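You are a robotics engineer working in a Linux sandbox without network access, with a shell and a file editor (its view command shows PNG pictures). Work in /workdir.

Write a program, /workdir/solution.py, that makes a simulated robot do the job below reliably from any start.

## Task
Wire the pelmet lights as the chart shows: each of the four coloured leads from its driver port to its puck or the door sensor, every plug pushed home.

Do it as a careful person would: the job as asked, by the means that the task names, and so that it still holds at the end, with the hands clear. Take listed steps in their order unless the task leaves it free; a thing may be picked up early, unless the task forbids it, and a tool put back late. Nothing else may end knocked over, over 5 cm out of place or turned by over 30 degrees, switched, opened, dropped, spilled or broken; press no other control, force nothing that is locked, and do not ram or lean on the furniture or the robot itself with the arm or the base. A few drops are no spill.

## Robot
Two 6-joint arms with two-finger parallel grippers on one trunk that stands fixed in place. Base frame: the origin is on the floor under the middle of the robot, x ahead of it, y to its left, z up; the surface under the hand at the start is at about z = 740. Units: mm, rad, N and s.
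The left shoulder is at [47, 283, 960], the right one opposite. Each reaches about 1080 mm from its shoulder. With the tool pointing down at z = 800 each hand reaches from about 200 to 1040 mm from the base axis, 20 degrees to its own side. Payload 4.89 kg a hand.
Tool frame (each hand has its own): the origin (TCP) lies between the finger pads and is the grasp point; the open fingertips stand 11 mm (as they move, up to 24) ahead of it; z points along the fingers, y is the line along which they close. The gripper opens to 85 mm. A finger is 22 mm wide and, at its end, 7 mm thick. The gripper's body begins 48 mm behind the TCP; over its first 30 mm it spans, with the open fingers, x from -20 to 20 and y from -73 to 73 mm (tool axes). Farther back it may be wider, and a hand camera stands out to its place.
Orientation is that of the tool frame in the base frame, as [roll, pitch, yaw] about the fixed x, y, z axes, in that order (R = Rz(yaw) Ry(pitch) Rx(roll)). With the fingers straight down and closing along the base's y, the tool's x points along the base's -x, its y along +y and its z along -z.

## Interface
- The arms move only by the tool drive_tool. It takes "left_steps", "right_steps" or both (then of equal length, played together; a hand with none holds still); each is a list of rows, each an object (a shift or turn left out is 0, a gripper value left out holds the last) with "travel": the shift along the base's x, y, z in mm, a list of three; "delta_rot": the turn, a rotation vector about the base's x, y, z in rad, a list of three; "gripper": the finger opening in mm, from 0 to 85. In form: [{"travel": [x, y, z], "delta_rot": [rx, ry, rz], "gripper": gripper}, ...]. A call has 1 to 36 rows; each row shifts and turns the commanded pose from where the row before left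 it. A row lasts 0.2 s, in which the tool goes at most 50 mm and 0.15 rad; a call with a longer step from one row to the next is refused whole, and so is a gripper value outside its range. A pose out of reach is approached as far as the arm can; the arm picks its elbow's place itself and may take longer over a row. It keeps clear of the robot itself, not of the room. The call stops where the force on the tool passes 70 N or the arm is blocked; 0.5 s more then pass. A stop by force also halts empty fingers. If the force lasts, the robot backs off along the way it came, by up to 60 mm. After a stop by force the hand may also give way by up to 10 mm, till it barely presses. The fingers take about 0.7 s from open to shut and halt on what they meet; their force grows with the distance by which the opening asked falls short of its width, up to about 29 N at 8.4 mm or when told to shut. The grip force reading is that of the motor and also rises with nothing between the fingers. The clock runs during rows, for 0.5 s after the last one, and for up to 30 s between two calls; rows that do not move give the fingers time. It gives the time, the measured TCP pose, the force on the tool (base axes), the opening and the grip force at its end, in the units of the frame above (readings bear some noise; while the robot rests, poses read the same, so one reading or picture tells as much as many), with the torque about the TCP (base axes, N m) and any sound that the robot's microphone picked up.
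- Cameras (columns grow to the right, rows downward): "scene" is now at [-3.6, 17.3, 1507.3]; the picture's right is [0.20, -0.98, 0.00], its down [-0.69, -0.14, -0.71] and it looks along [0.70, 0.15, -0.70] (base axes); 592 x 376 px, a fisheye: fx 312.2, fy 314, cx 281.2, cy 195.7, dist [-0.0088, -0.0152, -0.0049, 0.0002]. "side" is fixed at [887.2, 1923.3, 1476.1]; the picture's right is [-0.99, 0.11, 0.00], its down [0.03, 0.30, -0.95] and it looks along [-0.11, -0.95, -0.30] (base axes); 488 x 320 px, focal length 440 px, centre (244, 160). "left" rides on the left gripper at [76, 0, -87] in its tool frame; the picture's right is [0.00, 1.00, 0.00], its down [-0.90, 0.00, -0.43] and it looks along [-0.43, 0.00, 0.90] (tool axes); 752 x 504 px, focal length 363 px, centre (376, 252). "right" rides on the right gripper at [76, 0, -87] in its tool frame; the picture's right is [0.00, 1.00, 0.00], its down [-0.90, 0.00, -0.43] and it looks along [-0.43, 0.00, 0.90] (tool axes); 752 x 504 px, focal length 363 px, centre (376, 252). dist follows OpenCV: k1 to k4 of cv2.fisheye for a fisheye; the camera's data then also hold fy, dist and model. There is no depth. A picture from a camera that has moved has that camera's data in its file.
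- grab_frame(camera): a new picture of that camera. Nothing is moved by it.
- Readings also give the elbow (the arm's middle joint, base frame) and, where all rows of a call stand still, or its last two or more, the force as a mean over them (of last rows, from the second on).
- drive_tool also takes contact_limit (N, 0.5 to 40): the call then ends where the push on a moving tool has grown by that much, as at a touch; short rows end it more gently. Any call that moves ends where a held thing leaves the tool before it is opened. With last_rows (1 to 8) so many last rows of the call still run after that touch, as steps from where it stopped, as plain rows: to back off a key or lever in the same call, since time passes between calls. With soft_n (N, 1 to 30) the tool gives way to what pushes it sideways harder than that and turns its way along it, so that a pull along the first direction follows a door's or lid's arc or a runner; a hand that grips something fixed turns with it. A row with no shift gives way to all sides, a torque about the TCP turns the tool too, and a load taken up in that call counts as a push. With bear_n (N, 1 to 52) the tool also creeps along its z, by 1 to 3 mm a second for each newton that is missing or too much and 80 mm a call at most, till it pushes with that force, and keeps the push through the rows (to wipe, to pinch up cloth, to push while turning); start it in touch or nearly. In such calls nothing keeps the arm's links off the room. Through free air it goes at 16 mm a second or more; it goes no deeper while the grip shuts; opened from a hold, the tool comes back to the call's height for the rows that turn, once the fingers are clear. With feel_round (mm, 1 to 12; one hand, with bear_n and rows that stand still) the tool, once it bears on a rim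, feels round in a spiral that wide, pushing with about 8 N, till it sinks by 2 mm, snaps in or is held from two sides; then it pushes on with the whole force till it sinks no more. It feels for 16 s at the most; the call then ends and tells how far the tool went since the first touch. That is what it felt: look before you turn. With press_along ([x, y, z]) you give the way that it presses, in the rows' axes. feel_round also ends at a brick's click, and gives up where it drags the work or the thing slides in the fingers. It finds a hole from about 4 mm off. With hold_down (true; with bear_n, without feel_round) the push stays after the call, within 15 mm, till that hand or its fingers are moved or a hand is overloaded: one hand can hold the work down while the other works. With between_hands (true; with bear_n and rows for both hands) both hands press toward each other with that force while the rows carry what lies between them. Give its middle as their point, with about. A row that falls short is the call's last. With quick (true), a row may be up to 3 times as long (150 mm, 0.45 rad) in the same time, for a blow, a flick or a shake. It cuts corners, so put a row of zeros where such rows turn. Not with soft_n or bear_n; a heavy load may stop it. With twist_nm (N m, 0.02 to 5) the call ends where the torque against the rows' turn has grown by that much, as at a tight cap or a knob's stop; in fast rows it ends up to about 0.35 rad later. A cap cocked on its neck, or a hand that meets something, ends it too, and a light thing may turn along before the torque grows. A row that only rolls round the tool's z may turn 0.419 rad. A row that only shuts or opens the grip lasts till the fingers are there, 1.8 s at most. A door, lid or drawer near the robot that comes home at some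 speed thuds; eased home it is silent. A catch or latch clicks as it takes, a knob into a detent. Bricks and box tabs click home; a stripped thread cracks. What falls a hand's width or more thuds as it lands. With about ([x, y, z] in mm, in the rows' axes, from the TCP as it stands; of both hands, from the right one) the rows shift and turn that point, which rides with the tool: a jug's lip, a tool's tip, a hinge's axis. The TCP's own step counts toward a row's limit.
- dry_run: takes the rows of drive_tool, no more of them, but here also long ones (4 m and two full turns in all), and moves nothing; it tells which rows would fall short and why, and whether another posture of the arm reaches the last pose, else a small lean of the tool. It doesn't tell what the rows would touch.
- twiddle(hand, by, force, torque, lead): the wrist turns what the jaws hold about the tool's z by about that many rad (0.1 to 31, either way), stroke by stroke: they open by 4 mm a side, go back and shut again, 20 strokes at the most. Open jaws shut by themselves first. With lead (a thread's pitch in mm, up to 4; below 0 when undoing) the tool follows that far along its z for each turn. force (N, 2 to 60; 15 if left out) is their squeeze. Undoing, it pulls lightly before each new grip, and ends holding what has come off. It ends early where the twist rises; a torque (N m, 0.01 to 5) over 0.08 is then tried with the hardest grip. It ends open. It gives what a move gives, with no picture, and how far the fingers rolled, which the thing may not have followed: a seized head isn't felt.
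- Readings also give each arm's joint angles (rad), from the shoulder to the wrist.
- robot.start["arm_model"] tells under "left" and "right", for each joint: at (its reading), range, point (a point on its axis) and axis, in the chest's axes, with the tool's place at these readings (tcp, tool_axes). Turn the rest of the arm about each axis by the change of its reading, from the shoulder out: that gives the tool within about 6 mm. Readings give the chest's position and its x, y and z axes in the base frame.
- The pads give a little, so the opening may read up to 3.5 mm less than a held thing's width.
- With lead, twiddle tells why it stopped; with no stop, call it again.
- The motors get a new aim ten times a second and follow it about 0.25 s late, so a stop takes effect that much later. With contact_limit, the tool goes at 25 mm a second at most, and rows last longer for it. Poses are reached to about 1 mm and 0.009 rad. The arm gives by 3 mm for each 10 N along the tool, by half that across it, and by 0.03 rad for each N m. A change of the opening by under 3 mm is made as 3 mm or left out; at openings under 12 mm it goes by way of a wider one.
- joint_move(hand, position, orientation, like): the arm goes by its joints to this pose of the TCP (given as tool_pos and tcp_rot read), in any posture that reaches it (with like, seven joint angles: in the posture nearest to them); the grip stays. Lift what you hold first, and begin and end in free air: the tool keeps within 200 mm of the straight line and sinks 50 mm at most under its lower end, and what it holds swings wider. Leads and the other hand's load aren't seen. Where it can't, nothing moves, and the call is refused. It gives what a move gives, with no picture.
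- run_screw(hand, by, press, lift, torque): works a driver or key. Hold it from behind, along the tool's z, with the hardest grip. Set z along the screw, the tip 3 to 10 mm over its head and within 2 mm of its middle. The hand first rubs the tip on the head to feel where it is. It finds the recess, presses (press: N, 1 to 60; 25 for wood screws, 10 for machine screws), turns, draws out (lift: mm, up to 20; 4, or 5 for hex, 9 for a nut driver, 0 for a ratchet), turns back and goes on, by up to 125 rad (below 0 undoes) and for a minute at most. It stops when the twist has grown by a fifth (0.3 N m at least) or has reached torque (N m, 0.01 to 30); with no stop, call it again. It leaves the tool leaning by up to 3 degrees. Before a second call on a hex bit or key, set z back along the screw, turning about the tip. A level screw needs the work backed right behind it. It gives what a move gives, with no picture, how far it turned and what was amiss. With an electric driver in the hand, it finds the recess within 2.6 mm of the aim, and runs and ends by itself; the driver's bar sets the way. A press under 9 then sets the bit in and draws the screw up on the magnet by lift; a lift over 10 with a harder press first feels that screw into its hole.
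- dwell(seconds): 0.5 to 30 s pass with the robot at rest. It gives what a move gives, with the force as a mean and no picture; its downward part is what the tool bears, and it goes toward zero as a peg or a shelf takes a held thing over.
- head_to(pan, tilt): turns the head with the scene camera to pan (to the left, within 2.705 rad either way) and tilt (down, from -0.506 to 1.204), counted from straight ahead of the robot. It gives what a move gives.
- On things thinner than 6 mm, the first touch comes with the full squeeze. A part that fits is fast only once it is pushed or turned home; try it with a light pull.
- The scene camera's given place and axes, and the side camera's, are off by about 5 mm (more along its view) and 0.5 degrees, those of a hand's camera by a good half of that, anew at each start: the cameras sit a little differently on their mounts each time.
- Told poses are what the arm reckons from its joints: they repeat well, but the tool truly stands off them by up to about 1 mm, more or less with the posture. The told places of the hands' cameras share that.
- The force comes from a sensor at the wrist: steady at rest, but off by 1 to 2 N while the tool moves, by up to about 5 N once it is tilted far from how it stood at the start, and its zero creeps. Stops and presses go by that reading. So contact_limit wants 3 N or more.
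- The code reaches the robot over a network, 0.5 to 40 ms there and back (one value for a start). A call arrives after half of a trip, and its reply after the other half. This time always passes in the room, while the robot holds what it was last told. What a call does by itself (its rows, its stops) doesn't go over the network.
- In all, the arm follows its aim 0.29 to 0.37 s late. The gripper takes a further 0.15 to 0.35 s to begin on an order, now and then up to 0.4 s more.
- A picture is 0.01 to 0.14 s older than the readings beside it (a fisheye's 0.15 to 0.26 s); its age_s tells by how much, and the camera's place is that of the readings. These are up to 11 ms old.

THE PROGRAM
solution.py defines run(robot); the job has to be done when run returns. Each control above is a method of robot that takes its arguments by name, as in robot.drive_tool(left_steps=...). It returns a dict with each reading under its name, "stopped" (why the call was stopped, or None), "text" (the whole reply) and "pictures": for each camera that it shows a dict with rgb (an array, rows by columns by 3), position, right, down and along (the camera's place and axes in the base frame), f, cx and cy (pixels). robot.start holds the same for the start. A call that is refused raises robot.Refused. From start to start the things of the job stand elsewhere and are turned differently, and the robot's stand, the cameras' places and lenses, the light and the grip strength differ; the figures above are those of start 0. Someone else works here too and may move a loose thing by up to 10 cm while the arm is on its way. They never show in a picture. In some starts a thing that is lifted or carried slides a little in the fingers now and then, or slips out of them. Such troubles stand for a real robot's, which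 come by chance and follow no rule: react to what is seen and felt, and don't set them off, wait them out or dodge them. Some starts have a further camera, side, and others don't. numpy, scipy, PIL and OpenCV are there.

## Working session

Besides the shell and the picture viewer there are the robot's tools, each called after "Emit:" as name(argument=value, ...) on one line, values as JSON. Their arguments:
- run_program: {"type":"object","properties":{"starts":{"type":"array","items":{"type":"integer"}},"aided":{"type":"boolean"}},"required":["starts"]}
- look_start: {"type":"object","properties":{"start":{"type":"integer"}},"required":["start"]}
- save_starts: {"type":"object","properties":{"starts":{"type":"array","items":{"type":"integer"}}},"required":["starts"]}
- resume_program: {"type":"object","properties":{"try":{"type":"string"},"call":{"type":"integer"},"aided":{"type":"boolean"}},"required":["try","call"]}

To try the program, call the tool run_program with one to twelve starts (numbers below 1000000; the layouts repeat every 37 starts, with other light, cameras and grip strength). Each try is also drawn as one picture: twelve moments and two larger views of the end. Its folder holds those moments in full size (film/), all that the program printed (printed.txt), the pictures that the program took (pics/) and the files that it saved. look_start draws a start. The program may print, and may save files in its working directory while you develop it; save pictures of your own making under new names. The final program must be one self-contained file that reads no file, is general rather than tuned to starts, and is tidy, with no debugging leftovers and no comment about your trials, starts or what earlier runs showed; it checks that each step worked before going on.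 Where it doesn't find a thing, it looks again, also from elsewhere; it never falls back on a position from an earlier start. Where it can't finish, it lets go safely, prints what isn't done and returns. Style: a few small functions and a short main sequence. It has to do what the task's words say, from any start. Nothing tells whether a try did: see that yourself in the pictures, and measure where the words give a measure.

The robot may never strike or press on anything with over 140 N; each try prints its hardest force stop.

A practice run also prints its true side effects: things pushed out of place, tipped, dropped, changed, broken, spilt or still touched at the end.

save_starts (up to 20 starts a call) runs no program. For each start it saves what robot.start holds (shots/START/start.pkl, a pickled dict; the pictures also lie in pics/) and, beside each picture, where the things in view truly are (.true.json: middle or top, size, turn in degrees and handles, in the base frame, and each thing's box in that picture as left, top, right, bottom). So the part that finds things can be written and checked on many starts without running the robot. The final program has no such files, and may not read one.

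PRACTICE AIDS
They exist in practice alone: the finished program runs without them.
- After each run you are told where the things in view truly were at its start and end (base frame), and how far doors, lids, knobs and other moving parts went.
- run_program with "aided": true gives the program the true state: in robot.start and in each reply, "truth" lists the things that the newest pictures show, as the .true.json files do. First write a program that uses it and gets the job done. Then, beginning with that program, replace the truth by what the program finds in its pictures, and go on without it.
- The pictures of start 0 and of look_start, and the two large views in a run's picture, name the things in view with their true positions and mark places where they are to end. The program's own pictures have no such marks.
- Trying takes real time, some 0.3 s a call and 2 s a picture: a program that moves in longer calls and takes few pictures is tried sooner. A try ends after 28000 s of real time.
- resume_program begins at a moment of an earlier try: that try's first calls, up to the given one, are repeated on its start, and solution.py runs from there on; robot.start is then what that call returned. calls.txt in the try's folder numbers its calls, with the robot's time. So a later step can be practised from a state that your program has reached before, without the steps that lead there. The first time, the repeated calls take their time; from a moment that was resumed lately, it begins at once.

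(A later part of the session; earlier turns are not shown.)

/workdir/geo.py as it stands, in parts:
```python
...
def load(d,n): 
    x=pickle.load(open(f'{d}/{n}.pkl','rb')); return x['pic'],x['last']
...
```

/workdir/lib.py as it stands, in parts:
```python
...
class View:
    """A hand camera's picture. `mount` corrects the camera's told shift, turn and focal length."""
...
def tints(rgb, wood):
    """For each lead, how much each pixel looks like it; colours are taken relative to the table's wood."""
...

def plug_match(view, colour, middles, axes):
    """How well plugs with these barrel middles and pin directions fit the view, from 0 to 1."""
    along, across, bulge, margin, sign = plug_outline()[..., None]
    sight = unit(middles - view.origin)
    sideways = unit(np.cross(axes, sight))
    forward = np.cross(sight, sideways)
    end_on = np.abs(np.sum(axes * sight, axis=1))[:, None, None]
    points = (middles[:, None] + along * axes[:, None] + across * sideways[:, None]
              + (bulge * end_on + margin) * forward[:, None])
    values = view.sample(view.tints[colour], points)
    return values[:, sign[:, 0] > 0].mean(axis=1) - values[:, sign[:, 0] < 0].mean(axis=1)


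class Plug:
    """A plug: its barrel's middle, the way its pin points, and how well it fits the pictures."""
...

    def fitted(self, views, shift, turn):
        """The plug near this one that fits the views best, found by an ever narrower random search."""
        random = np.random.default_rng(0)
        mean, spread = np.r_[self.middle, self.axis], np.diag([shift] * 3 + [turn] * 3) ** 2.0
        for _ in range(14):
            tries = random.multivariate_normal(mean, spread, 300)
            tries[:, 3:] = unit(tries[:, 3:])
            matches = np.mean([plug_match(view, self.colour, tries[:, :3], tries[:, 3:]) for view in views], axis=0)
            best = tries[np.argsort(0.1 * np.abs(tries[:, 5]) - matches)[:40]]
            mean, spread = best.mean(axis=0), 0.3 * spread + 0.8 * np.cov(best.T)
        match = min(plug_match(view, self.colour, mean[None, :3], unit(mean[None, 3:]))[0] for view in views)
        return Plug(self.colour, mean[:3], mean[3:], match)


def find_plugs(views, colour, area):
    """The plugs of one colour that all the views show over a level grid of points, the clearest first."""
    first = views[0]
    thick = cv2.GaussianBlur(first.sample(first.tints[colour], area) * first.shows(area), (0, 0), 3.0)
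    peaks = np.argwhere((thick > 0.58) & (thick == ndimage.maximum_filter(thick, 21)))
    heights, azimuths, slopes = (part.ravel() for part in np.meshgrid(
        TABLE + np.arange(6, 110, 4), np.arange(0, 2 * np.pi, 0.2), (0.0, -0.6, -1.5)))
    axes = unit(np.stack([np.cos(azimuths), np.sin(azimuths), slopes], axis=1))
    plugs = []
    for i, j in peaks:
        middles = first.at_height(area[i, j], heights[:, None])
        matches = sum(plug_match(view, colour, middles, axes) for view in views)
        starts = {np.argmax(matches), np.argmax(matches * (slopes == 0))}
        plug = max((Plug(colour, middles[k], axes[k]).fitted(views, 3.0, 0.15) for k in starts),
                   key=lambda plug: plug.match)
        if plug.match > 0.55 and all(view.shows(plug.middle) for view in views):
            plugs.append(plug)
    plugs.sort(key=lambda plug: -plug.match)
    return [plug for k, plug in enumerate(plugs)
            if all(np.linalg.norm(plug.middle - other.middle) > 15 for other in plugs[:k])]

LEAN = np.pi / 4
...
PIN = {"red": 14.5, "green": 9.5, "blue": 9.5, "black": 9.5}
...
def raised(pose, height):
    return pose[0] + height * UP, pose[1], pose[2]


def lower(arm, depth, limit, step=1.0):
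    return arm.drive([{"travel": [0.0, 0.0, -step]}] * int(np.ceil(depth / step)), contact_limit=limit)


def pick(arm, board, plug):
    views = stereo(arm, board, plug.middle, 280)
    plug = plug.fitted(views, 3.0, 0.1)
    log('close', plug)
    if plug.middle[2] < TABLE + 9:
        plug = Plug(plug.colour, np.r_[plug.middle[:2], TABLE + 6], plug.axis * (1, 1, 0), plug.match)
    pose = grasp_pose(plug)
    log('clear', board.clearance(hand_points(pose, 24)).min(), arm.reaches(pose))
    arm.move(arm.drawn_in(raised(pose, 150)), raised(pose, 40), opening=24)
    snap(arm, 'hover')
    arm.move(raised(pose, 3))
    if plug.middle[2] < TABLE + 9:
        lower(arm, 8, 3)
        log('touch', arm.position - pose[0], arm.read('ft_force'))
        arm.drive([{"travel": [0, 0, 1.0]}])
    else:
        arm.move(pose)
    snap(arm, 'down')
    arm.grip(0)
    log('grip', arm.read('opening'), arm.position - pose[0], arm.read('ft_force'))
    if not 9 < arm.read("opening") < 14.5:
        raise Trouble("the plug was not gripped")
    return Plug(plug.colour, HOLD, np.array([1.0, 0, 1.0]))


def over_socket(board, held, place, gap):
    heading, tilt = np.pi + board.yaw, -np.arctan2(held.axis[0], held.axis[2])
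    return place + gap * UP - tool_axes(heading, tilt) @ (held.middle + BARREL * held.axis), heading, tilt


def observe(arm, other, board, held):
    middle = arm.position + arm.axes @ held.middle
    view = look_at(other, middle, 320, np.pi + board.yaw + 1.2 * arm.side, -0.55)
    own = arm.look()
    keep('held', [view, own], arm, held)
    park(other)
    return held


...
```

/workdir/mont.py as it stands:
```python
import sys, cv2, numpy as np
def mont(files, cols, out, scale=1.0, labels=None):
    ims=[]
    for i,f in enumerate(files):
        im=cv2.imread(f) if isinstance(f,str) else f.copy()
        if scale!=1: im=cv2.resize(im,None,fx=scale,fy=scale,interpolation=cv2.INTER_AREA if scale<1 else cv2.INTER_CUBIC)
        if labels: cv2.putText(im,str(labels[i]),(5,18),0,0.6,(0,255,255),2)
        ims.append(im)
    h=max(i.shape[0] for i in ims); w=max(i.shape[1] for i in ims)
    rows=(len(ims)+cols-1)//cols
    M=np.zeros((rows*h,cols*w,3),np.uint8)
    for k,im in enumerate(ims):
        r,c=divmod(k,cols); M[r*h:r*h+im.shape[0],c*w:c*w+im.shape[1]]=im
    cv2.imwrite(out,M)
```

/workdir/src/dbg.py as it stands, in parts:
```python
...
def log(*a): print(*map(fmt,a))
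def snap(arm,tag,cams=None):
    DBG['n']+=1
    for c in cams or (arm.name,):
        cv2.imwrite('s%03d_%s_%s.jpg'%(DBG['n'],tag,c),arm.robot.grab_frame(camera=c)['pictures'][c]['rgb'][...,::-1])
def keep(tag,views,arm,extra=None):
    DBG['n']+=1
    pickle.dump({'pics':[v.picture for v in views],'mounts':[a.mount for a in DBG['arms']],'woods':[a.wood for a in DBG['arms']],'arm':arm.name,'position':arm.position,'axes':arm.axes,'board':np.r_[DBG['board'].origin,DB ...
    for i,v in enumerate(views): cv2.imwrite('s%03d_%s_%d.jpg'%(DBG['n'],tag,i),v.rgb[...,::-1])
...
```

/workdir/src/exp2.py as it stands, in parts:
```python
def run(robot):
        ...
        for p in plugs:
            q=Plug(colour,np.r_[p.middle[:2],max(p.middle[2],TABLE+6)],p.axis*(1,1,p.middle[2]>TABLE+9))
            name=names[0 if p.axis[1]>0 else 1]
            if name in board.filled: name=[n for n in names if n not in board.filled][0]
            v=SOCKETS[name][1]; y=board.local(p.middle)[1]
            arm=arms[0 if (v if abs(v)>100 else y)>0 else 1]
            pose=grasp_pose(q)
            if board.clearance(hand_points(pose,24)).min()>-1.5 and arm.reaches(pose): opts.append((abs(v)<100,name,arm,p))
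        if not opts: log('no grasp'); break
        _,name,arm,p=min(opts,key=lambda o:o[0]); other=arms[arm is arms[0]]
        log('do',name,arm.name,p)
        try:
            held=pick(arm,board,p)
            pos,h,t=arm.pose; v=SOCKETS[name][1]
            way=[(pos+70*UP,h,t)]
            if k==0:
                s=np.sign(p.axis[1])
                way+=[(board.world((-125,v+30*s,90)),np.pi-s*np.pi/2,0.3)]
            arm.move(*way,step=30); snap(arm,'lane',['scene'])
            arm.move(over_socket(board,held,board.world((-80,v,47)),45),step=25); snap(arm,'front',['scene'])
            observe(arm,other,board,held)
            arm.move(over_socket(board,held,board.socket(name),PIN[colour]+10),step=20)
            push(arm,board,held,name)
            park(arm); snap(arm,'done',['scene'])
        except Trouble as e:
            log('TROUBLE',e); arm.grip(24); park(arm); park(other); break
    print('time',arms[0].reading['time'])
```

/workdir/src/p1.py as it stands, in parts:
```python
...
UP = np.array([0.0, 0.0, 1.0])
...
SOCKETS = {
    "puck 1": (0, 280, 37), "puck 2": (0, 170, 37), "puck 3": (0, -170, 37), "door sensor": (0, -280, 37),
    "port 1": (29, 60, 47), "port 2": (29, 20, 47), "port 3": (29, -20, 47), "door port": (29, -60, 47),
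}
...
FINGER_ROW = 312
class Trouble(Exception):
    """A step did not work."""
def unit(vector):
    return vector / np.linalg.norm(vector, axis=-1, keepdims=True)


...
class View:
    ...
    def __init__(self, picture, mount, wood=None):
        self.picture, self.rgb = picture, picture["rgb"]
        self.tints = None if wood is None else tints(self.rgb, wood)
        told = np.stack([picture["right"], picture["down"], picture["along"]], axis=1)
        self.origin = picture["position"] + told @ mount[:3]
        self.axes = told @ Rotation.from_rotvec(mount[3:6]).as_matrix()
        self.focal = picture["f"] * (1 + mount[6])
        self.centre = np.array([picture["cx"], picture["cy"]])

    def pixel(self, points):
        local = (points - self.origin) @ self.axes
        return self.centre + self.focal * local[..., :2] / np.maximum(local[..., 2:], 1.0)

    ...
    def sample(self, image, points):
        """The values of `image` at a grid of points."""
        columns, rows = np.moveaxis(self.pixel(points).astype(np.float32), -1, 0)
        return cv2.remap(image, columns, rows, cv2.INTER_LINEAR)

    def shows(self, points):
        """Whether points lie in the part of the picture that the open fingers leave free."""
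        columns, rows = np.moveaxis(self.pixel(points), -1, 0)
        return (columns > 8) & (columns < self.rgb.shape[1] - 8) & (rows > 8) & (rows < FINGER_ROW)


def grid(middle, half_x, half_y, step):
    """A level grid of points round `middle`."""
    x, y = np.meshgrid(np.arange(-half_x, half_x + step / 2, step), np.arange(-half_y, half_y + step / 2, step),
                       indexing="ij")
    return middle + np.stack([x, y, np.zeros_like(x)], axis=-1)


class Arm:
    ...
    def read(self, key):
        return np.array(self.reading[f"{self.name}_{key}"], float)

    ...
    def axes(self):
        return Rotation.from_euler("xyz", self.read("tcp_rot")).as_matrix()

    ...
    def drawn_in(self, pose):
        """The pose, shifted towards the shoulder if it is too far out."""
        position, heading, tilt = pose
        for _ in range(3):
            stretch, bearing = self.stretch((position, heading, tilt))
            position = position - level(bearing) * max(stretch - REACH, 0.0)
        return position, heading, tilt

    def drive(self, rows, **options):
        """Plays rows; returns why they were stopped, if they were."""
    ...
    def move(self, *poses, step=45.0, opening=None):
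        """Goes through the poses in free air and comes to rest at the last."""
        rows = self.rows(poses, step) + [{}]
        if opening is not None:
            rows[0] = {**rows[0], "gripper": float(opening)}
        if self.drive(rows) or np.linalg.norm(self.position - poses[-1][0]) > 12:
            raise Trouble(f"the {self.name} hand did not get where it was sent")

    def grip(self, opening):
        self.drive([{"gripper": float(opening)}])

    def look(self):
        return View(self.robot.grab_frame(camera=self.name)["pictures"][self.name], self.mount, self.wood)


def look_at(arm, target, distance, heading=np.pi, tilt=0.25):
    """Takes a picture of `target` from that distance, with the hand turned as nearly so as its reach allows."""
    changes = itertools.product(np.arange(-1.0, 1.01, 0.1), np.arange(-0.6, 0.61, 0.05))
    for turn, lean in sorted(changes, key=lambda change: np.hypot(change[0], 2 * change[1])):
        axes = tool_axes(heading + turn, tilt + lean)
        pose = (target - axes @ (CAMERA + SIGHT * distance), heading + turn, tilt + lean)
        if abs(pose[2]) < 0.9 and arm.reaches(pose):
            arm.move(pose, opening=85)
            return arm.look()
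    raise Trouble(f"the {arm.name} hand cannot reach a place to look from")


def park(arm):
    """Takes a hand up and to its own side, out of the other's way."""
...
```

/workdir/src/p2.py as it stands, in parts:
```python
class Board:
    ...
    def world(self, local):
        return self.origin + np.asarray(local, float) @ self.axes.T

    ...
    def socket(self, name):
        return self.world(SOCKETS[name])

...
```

View /workdir/viz/a.png

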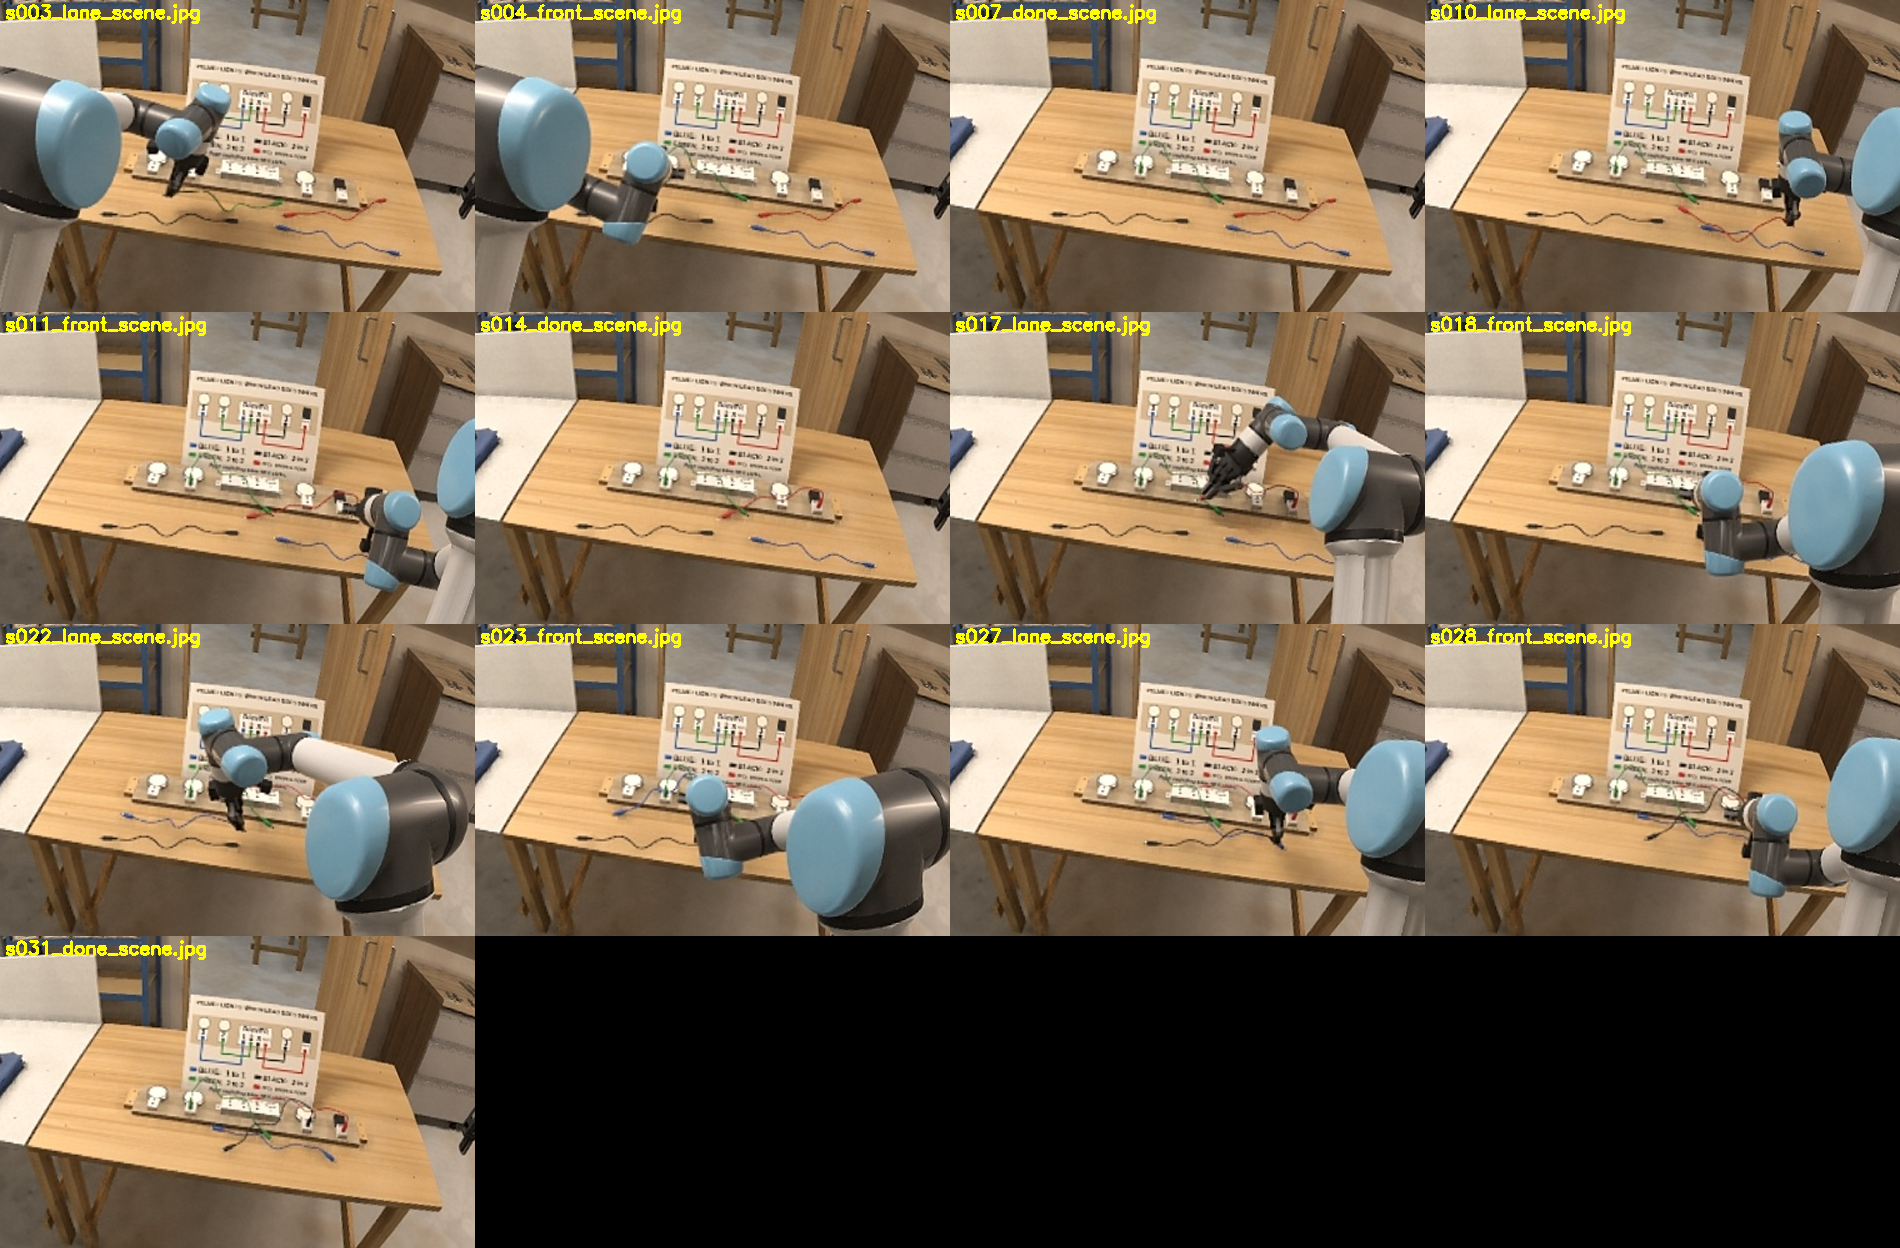

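View /workdir/viz/b.png

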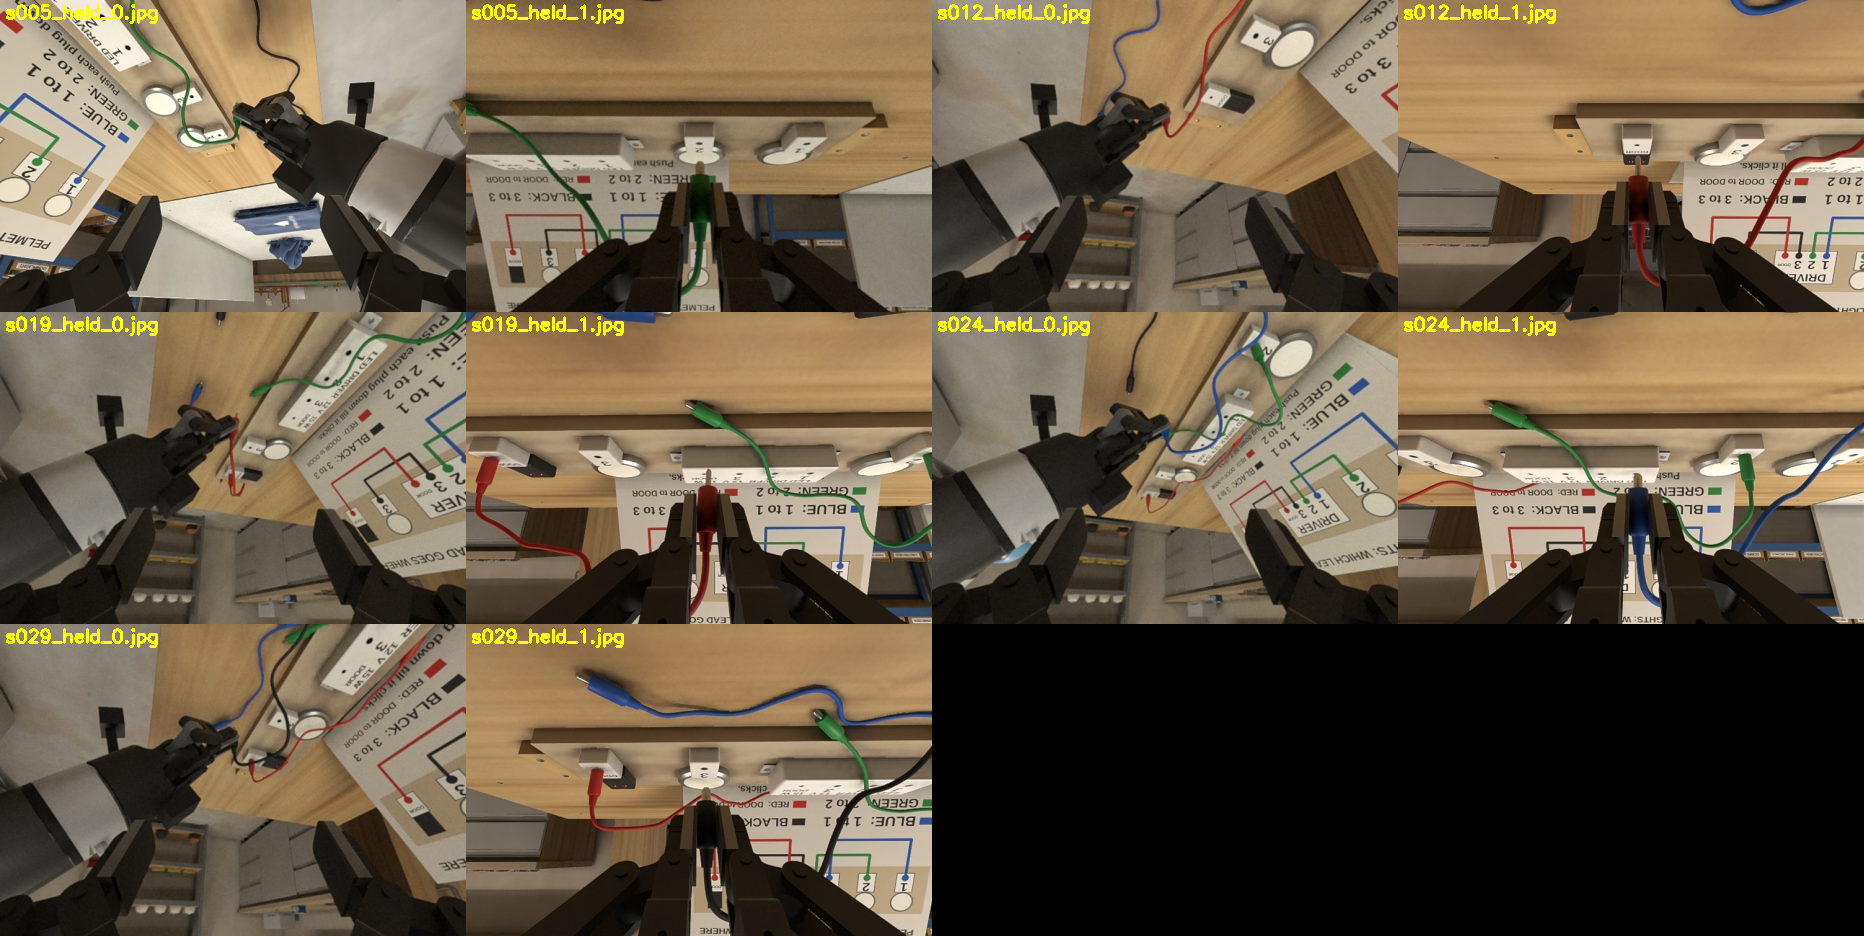

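```bash
cd /workdir && python3 - <<'EOF'
s=open('src/p1.py').read()
s=s.replace('''        self.tints = None if wood is None else tints(self.rgb, wood)
''','''        self.tints = None if wood is None else tints(self.rgb, wood)
        self.free = np.zeros(self.rgb.shape[:2], np.float32)
        self.free[:FINGER_ROW] = 1
''')
a=s.index('    def shows(self'); b=s.index('def grid(')
s=s[:a]+'''    def hide(self, points):
        """Marks the outline of the points as hidden."""
        cv2.fillConvexPoly(self.free, cv2.convexHull(self.pixel(points).round().astype(np.int32)), 0)


'''+s[b:]
s=s.replace("abs(pose[2]) < 0.9 and","abs(pose[2]) < 1.15 and")
open('src/p1.py','w').write(s)
s=open('src/p3.py').read()
s=s.replace('''    values = view.sample(view.tints[colour], points)
''','''    free = view.sample(view.free, points)
    values = free * view.sample(view.tints[colour], points) + (1 - free) * (0.5 + hidden / 2 * sign[:, 0])
''')
s=s.replace("def plug_match(view, colour, middles, axes):","def plug_match(view, colour, middles, axes, hidden=0.0):")
s=s.replace('''    def fitted(self, views, shift, turn):''','''    def fitted(self, views, shift, turn, held_by=None):''')
s=s.replace('''        mean, spread = np.r_[self.middle, self.axis], np.diag([shift] * 3 + [turn] * 3) ** 2.0
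''','''        ways = np.eye(3) if held_by is None else np.eye(3) - 0.97 * np.outer(held_by, held_by)
        hidden, lying = (0.0, 0.1) if held_by is None else (0.6, 0.0)
        mean, spread = np.r_[self.middle, self.axis], np.kron(np.diag([shift, turn]) ** 2, ways)
''')
s=s.replace("plug_match(view, self.colour, tries[:, :3], tries[:, 3:]) for view in views], axis=0)","plug_match(view, self.colour, tries[:, :3], tries[:, 3:], hidden) for view in views], axis=0)")
s=s.replace("np.argsort(0.1 * np.abs","np.argsort(lying * np.abs")
s=s.replace("unit(mean[None, 3:]))[0]","unit(mean[None, 3:]), hidden)[0]")
s=s.replace("first.sample(first.tints[colour], area) * first.shows(area)","first.sample(first.tints[colour] * first.free, area)")
s=s.replace(" and all(view.shows(plug.middle) for view in views)","")
open('src/p3.py','w').write(s)
s=open('src/p4.py').read()
a=s.index('def observe(')
s=s[:a]+'''def measure_held(arm, other, held):
    """The held plug in the tool's frame, as the hand's own camera and the other hand's see it."""
    views = [other.look(), arm.look()]
    keep('held', views, arm, held)
    for view, side in itertools.product(views, (-1, 1)):
        view.free[:] = np.maximum(view.free, side < 0)
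        finger = np.array(list(itertools.product((-11.5, 11.5), (6 * side, 14.5 * side), (-40, 24.5))))
        view.hide(arm.position + finger @ arm.axes.T)
    plug = Plug(held.colour, arm.position + arm.axes @ held.middle, arm.axes @ held.axis)
    plug = plug.fitted(views, 3.0, 0.15, held_by=arm.axes[:, 1])
    return Plug(held.colour, (plug.middle - arm.position) @ arm.axes * (1, 0, 1), plug.axis @ arm.axes * (1, 0, 1), plug.match)


def push(arm, other, board, held, name):
    pin = PIN[held.colour]
    look_at(other, board.socket(name) + 35 * UP, 320, np.pi + board.yaw + 1.5 * arm.side, -0.95)
    log('observer', np.hstack(other.pose)[3:] * 57.3)
    for shift in (0, 0, 2, -2, 4, -4):
        held = measure_held(arm, other, held)
        pose = over_socket(board, held, board.socket(name) + board.axes[:, 0] * shift, 0)
        arm.move(raised(pose, pin + 4))
        arm.heard = ""
        f0 = arm.read('ft_force')
        lower(arm, pin + 6, 5)
        trace = []
        for k in range(12):
            gap, f = arm.position[2] - pose[0][2], (arm.read('ft_force') - f0)[2]
            trace.append('%.1f:%.0f' % (gap, f))
            if 'snap' in arm.heard or gap < -4 or (f > 9 and gap > pin - 3.5):
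                break
            arm.drive([{"travel": [0, 0, -2.0]}])
        log('push', shift, held, *trace, arm.heard)
        if 'snap' in arm.heard:
            break
        arm.move(raised(pose, pin + 12))
    else:
        park(other)
        arm.move(over_socket(board, held, board.world((-100, SOCKETS[name][1], 47)), 30))
        raise Trouble("the hole was not found")
    keep('pushed', [other.look(), arm.look()], arm, held)
    park(other)
    arm.grip(24)
    position, heading, tilt = arm.pose
    back = position - 45 * arm.axes[:, 2]
    arm.move((back, heading, tilt), (back + board.axes @ (-60, 0, 60), heading, tilt))
    board.filled.add(name)

'''
s=s.replace("    snap(arm, 'down')\n","")
open('src/p4.py','w').write(s)
s=open('src/exp2.py').read()
a=s.index("            way=[(pos+70"); b=s.index("            park(arm); snap(arm,'done'")
s=s[:a]+'''            if k==0:
                s=np.sign(p.axis[1]); hd=np.pi-s*np.pi/2
                arm.move((pos+50*UP,h,t),arm.drawn_in((pos+240*UP,h,t)),step=25); snap(arm,'up',['scene'])
                arm.move(arm.drawn_in((board.world((-130,v+10*s,260)),hd,LEAN)),step=25); arm.drive([{}]*5); snap(arm,'hang',['scene'])
                arm.move((board.world((-130,v+110*s,110)),hd,LEAN),step=20); snap(arm,'lane',['scene'])
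            else:
                arm.move((pos+70*UP,h,t),step=30)
            arm.move(over_socket(board,held,board.world((-70,v,47)),45),over_socket(board,held,board.socket(name),PIN[colour]+15),step=20)
            push(arm,other,board,held,name)
'''+s[b:]
s=s.replace("arm.grip(24); park(arm); park(other); break","arm.grip(24); park(arm); park(other); return")
s=s.replace("if not opts: log('no grasp'); break","if not opts: log('no grasp'); break")
open('src/exp2.py','w').write(s)
EOF
cat > build.sh <<'EOF'
cat src/p1.py src/p2.py src/p3.py src/p4.py > lib.py; cat lib.py src/dbg.py src/$1.py > solution.py; python3 -m pyflakes solution.py 2>/dev/null | grep -v "imported but\|redefinition"; python3 -m py_compile solution.py; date
EOF
sh build.sh exp2
```

```text
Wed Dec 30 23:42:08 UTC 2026
```

Emit:
run_program(starts=[62,72,61,49])

```text
start 62: the program ran to its end; ended at 130 s after 84 calls; force stops 0; side effects: none; picture: runs/014_start62/film.png
truly, at the start (base frame, mm): blue lighting lead middle [812.0, -433.0, 743.0]; blue lead plug middle [833.0, -269.0, 746.0], turned -6.0 degrees; blue lead plug middle [780.0, -596.0, 746.0], turned 171.0 degrees; green lighting lead middle [812.0, 73.0, 744.0]; green lead plug middle [783.0, -91.0, 746.0], turned -9.0 degrees; green lead plug middle [830.0, 236.0, 746.0], turned 175.0 degrees; black lighting lead middle [772.0, 108.0, 744.0]; black lead plug middle [708.0, 259.0, 746.0], turned 20.0 degrees; red lighting lead middle [802.0, -336.0, 744.0]; red lead plug middle [799.0, -166.0, 746.0], turned 0.0 degrees
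truly, at the end (base frame, mm): blue lighting lead middle [812.0, -433.0, 743.0]; blue lead plug middle [780.0, -596.0, 746.0], turned 171.0 degrees; green lighting lead middle [865.0, -17.0, 799.0]; green lead plug middle [903.0, -90.0, 804.0], turned -170.0 degrees; black lighting lead middle [776.0, 108.0, 743.0]; black lead plug middle [835.0, -48.0, 746.0], turned -162.0 degrees; red lighting lead middle [802.0, -336.0, 744.0]; red lead plug middle [799.0, -166.0, 746.0], turned 0.0 degrees; red lead plug middle [797.0, -505.0, 747.0], turned -157.0 degrees
green 0 [green(-42.6,346.0,5.6 az84 p-0 m0.93) green(-90.4,18.8,5.6 az262 p-0 m0.92)]
do port 2 left green(-90.4,18.8,5.6 az262 p-0 m0.92)
close green(-89.9,19.9,5.0 az262 p0 m1.00)
clear 1.02 True
touch [ 0.4  0.4 -1.8] [-1.  -0.3  1. ]
grip 12.5 [ 0.4  0.3 -0.8] [-0.1 -0.2  0.2]
observer [265.9 -54.3]
push 0 green(-3.1,0.0,24.1 az0 p42 m0.75) 6.3:-0 6.5:3 6.3:6 5.9:8 4.9:10 4.6:12 4.0:15 3.6:17 2.8:19 2.3:20 0.3:21 -1.0:21 
MOVE FAILED left from [884.1 -90.3 812.1   3.2  -0.9] via [array([883.3, -90.3, 836.2,   3.1,  -0.8])] [np.True_] at [883.4 -89.5 813.4   3.1  -0.8] [0.5 1.2 0.  0.9 2.8 1.9 0.4] [  2.4   0.3 -12.6] None []
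TROUBLE the left hand did not get where it was sent

start 72: the program ran to its end; ended at 147 s after 119 calls; force stops 0; side effects: loom green flex b does not stay where it was left; picture: runs/014_start72/film.png
truly, at the start (base frame, mm): blue lighting lead middle [668.0, -348.0, 743.0]; blue lead plug middle [660.0, -182.0, 746.0], turned 1.0 degrees; blue lead plug middle [669.0, -515.0, 746.0], turned -178.0 degrees; green lighting lead middle [715.0, 193.0, 744.0]; green lead plug middle [743.0, 29.0, 746.0], turned 12.0 degrees; green lead plug middle [678.0, 355.0, 746.0], turned -169.0 degrees; black lighting lead middle [720.0, 140.0, 743.0]; black lead plug middle [681.0, -22.0, 746.0], turned 168.0 degrees; black lead plug middle [746.0, 305.0, 746.0], turned -12.0 degrees; red lighting lead middle [710.0, -272.0, 743.0]; red lead plug middle [708.0, -103.0, 746.0], turned -1.0 degrees; red lead plug middle [705.0, -440.0, 746.0], turned 180.0 degrees
truly, at the end (base frame, mm): blue lighting lead middle [668.0, -348.0, 743.0]; blue lead plug middle [660.0, -182.0, 746.0], turned 1.0 degrees; blue lead plug middle [669.0, -515.0, 746.0], turned -178.0 degrees; green lighting lead middle [601.0, 34.0, 708.0]; green lead plug middle [730.0, 90.0, 749.0], turned 115.0 degrees; green lead plug middle [556.0, -19.0, 573.0], turned -90.0 degrees; black lighting lead middle [718.0, 141.0, 743.0]; black lead plug middle [681.0, -22.0, 746.0], turned 168.0 degrees; red lighting lead middle [710.0, -272.0, 743.0]; red lead plug middle [708.0, -103.0, 746.0], turned -1.0 degrees; red lead plug middle [705.0, -440.0, 746.0], turned 180.0 degrees
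green 0 [green(-29.7,90.2,5.8 az283 p3 m0.95) green(-95.4,416.8,4.3 az101 p-0 m0.90)]
do puck 2 left green(-95.4,416.8,4.3 az101 p-0 m0.90)
close green(-95.0,415.9,7.4 az101 p0 m0.98)
clear 1.31 True
touch [ 0.  -0.3 -1.2] [-1.2  2.1 -1. ]
grip 12.5 [ 0.   0.7 -0.2] [-1.7  2.2 -1.6]
observer [265.9 -54.3]
push 0 green(1.1,0.0,13.1 az0 p65 m0.64) 12.3:0 12.3:3 12.3:8 12.0:10 
push 0 green(1.2,0.0,14.1 az0 p66 m0.64) 11.8:0 11.8:4 11.8:8 11.6:11 
push 2 green(0.5,0.0,14.6 az0 p68 m0.64) 11.9:0 11.8:4 11.8:8 11.7:11 
push -2 green(3.9,0.0,12.3 az0 p79 m0.64) 14.4:-1 14.4:2 14.2:6 13.2:8 12.8:9 
push 4 green(6.7,0.0,8.3 az0 p84 m0.67) 13.1:-1 13.1:3 12.3:5 11.1:6 10.9:10 
push -4 green(5.9,0.0,8.2 az0 p84 m0.67) 13.1:0 13.1:4 12.6:6 12.1:8 10.2:10 
TROUBLE the hole was not found

start 61: the program ran to its end; ended at 377 s after 310 calls; force stops 0; side effects: none; picture: runs/014_start61/film.png
truly, at the start (base frame, mm): blue lighting lead middle [698.0, -225.0, 744.0]; blue lead plug middle [643.0, -70.0, 746.0], turned -160.0 degrees; blue lead plug middle [746.0, -382.0, 746.0], turned 17.0 degrees; green lighting lead middle [736.0, 249.0, 743.0]; green lead plug middle [740.0, 82.0, 746.0], turned -180.0 degrees; green lead plug middle [738.0, 415.0, 746.0], turned 0.0 degrees; black lighting lead middle [653.0, 174.0, 743.0]; black lead plug middle [652.0, 7.0, 746.0], turned -179.0 degrees; black lead plug middle [646.0, 339.0, 746.0], turned 1.0 degrees; red lighting lead middle [674.0, -263.0, 744.0]; red lead plug middle [691.0, -100.0, 747.0], turned -30.0 degrees; red lead plug middle [657.0, -427.0, 746.0], turned -180.0 degrees; lighting chart middle [1000.0, -99.0, 873.0], turned -85.0 degrees
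truly, at the end (base frame, mm): blue lighting lead middle [705.0, -222.0, 744.0]; blue lead plug middle [659.0, -62.0, 746.0], turned -162.0 degrees; blue lead plug middle [760.0, -379.0, 746.0], turned 19.0 degrees; green lighting lead middle [770.0, 80.0, 830.0]; green lead plug middle [745.0, 93.0, 750.0], turned -177.0 degrees; green lead plug middle [774.0, 160.0, 790.0], turned 2.0 degrees; black lighting lead middle [759.0, -83.0, 799.0]; black lead plug middle [773.0, -180.0, 790.0], turned -175.0 degrees; black lead plug middle [665.0, 23.0, 746.0], turned 51.0 degrees; red lighting lead middle [810.0, -244.0, 824.0]; red lead plug middle [730.0, -206.0, 752.0], turned -103.0 degrees
green 0 [green(-33.2,92.1,5.9 az271 p0 m0.93) green(-35.2,425.5,5.2 az89 p-0 m0.91)]
do puck 2 left green(-35.2,425.5,5.2 az89 p-0 m0.91)
close green(-35.2,425.2,6.7 az90 p0 m0.99)
clear 1.15 True
touch [-0.3  0.3 -1.1] [-0.2  0.4  1.7]
grip 12.5 [-0.4  0.2 -0.2] [-0.2  0.5  1. ]
observer [266.2 -54.3]
push 0 green(-4.4,0.0,24.2 az0 p39 m0.75) 8.3:-0 8.0:3 7.8:7 7.5:9 
push 0 green(-4.0,0.0,24.1 az0 p45 m0.79) 6.9:1 6.8:4 6.2:7 5.3:9 4.8:12 4.1:15 3.6:17 1.2:18 -0.6:17 snap
green 1 [green(-27.7,102.7,13.4 az95 p-10 m0.95)]
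no grasp
red 0 [red(-117.3,-415.1,5.5 az271 p0 m0.99) red(-82.5,-91.9,5.9 az89 p-0 m0.99)]
do door sensor right red(-117.3,-415.1,5.5 az271 p0 m0.99)
close red(-118.3,-415.2,6.6 az271 p-0 m1.00)
clear 1.15 True
touch [-0.2  0.3 -1.3] [-2.  -0.8 -4.4]
grip 12.5 [ 0.   0.2 -0.2] [-2.  -0.7 -4.7]
observer [ 94.5 -54.8]
push 0 red(-3.5,0.0,23.6 az0 p43 m0.82) 14.1:0 14.1:4 14.0:8 13.9:11 
push 0 red(-2.7,0.0,23.4 az0 p41 m0.81) 13.5:0 13.4:4 13.3:8 13.3:13 
push 2 red(-3.0,0.0,23.0 az0 p41 m0.80) 13.8:1 13.7:5 13.6:8 13.6:12 
push -2 red(-2.6,0.0,23.2 az0 p40 m0.80) 12.5:0 12.5:5 12.4:9 12.3:12 
push 4 red(-2.9,0.0,23.2 az0 p41 m0.81) 13.7:1 13.6:4 13.5:8 13.6:12 
push -4 red(-3.1,0.0,23.6 az0 p41 m0.81) 7.3:1 7.0:4 6.2:6 5.5:8 4.8:11 4.6:13 3.5:15 0.1:14 snap
red 1 [red(-42.1,-197.0,17.2 az182 p-0 m0.96)]
no grasp
blue 0 [blue(-114.8,-51.7,6.7 az108 p0 m0.97) blue(-14.1,-368.4,7.1 az289 p-0 m0.96)]
no grasp
black 0 [black(-121.3,17.2,5.4 az271 p-1 m0.94) black(-127.0,349.8,6.0 az91 p-0 m0.93)]
do puck 3 right black(-121.3,17.2,5.4 az271 p-1 m0.94)
close black(-121.0,16.7,5.4 az271 p0 m0.97)
clear 1.15 True
touch [ 0.3  0.2 -1.2] [-2.3 -1.6 -4.2]
grip 12.5 [0.5 0.2 0. ] [-2.4 -1.4 -4.7]
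observer [ 94.4 -54.4]
push 0 black(-2.9,0.0,23.4 az0 p41 m0.65) 9.1:0 9.1:4 9.0:8 8.9:12 
push 0 black(-2.2,-0.0,23.8 az0 p41 m0.69) 8.5:0 8.6:5 8.5:8 8.4:12 
push 2 black(-2.3,-0.0,24.2 az0 p42 m0.63) 8.3:0 8.4:4 8.3:8 8.2:11 
push -2 black(-2.2,0.0,23.6 az0 p40 m0.70) 7.8:0 7.7:4 7.6:7 7.5:10 
push 4 black(-2.4,0.0,23.6 az0 p40 m0.67) 8.7:0 8.6:4 8.5:9 8.4:12 
push -4 black(-2.3,0.0,23.9 az0 p40 m0.69) 6.7:1 6.6:4 5.8:7 5.4:10 4.5:12 4.1:16 3.5:19 3.1:22 2.7:25 1.5:25 -2.2:22 snap
black 1 [black(-107.4,32.8,6.8 az139 p4 m0.91)]
no grasp
time 369.9

start 49: the program ran to its end; ended at 148 s after 109 calls; force stops 0; side effects: none; picture: runs/014_start49/film.png
truly, at the start (base frame, mm): blue lighting lead middle [768.0, -359.0, 743.0]; blue lead plug middle [712.0, -202.0, 746.0], turned 18.0 degrees; green lighting lead middle [813.0, 216.0, 743.0]; green lead plug middle [818.0, 49.0, 746.0], turned 179.0 degrees; green lead plug middle [799.0, 381.0, 746.0], turned 3.0 degrees; black lighting lead middle [810.0, 146.0, 744.0]; black lead plug middle [767.0, -17.0, 746.0], turned 169.0 degrees; black lead plug middle [834.0, 310.0, 746.0], turned -7.0 degrees; red lighting lead middle [836.0, -262.0, 743.0]; red lead plug middle [829.0, -93.0, 746.0], turned 2.0 degrees; red lead plug middle [839.0, -430.0, 746.0], turned -178.0 degrees
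truly, at the end (base frame, mm): blue lighting lead middle [768.0, -359.0, 743.0]; blue lead plug middle [712.0, -202.0, 746.0], turned 18.0 degrees; blue lead plug middle [815.0, -518.0, 746.0], turned -162.0 degrees; green lighting lead middle [942.0, 151.0, 772.0]; green lead plug middle [813.0, 210.0, 749.0], turned 74.0 degrees; green lead plug middle [930.0, 50.0, 764.0], turned 112.0 degrees; black lighting lead middle [816.0, 130.0, 743.0]; black lead plug middle [764.0, -29.0, 746.0], turned -18.0 degrees; red lighting lead middle [836.0, -262.0, 743.0]; red lead plug middle [829.0, -93.0, 746.0], turned 2.0 degrees; red lead plug middle [839.0, -430.0, 746.0], turned -178.0 degrees
green 0 [green(-57.1,108.7,6.7 az272 p-0 m0.92) green(-75.9,440.2,6.3 az92 p-3 m0.88)]
do puck 2 left green(-75.9,440.2,6.3 az92 p-3 m0.88)
close green(-75.7,440.6,8.0 az93 p0 m0.98)
clear 2.09 True
touch [ 0.2  0.2 -1.4] [ 2.4 -2.5 -1.1]
grip 12.4 [-0.1  0.1 -0.3] [ 2.4 -2.1 -1.7]
observer [265.7 -54.4]
push 0 green(0.2,-0.0,20.8 az0 p66 m0.66) 10.2:0 10.2:3 10.0:6 9.8:9 9.2:10 
push 0 green(1.5,-0.0,19.0 az0 p67 m0.66) 10.2:1 10.2:4 10.0:7 9.2:8 8.8:10 
push 2 green(1.6,-0.0,17.7 az0 p66 m0.65) 9.4:1 9.4:4 9.1:6 8.9:8 7.6:10 
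push -2 green(2.3,-0.0,15.7 az0 p83 m0.65) 3.6:0 3.5:4 2.5:5 1.6:6 0.4:8 0.1:10 -0.5:12 -0.8:16 -1.7:17 -4.0:15 -4.4:18 
MOVE FAILED left from [874.4 108.9 801.4   3.1  -0.1] via [array([872.3, 109.7, 827.3,   3.1,  -0.1])] [np.True_] at [870.1 110.  815.2   3.1  -0.1] [0.2 1.  0.  0.9 2.  1.6 0.2] [ 0.2 -0.2 -0.7] None []
TROUBLE the left hand did not get where it was sent
```

```bash
cd /workdir; python3 -c "
from mont import mont
import glob,cv2
f=[x for s in (62,72,61,49) for x in sorted(glob.glob('runs/014_start%d/s*scene.jpg'%s))]
mont([cv2.imread(x)[20:290,130:510] for x in f],5,'viz/a.png',1.0,[x[14:-10] for x in f])
"
cat > hv.py <<'EOF'
from lib import *
from mont import mont
import pickle,sys,glob
ims=[];L=[]
for f in sys.argv[1:]:
    d=pickle.load(open(f,'rb')); me=d['arm']=='right'
    vs=[View(d['pics'][0],d['mounts'][1-me],d['woods'][1-me]),View(d['pics'][1],d['mounts'][me],d['woods'][me])]
    e=d['extra']; c=d['position']+d['axes']@e['middle']; a=d['axes']@e['axis']
    for v,h in zip(vs,(60,110)):
        uv=v.pixel(c); k=150/h; M=np.array([[k,0,150-k*uv[0]],[0,k,150-k*uv[1]]])
        im=cv2.warpAffine(v.rgb[...,::-1].copy(),M,(300,300),flags=cv2.INTER_CUBIC)
        im=(255*(im/255.)**0.7).astype(np.uint8)
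        for s in(-23.5,-13.5,13.5,23): cv2.circle(im,tuple((150+k*(v.pixel(c+s*a)-uv)).round().astype(int).tolist()),2,(255,0,255),-1)
        ims.append(im[::-1,::-1].copy()); L.append(f[14:-4])
mont(ims,6,'viz/b.png',1,L)
EOF
python3 hv.py runs/014_start62/k*held.pkl $(ls runs/014_start72/k*held.pkl | head -2) $(ls runs/014_start49/k*held.pkl | head -2) $(ls runs/014_start61/k*held.pkl | sed -n '1p;2p;3p;4p;9p;10p') $(ls runs/014_start61/k*pushed.pkl | sed -n '3p')
```

```text
(no output)
```

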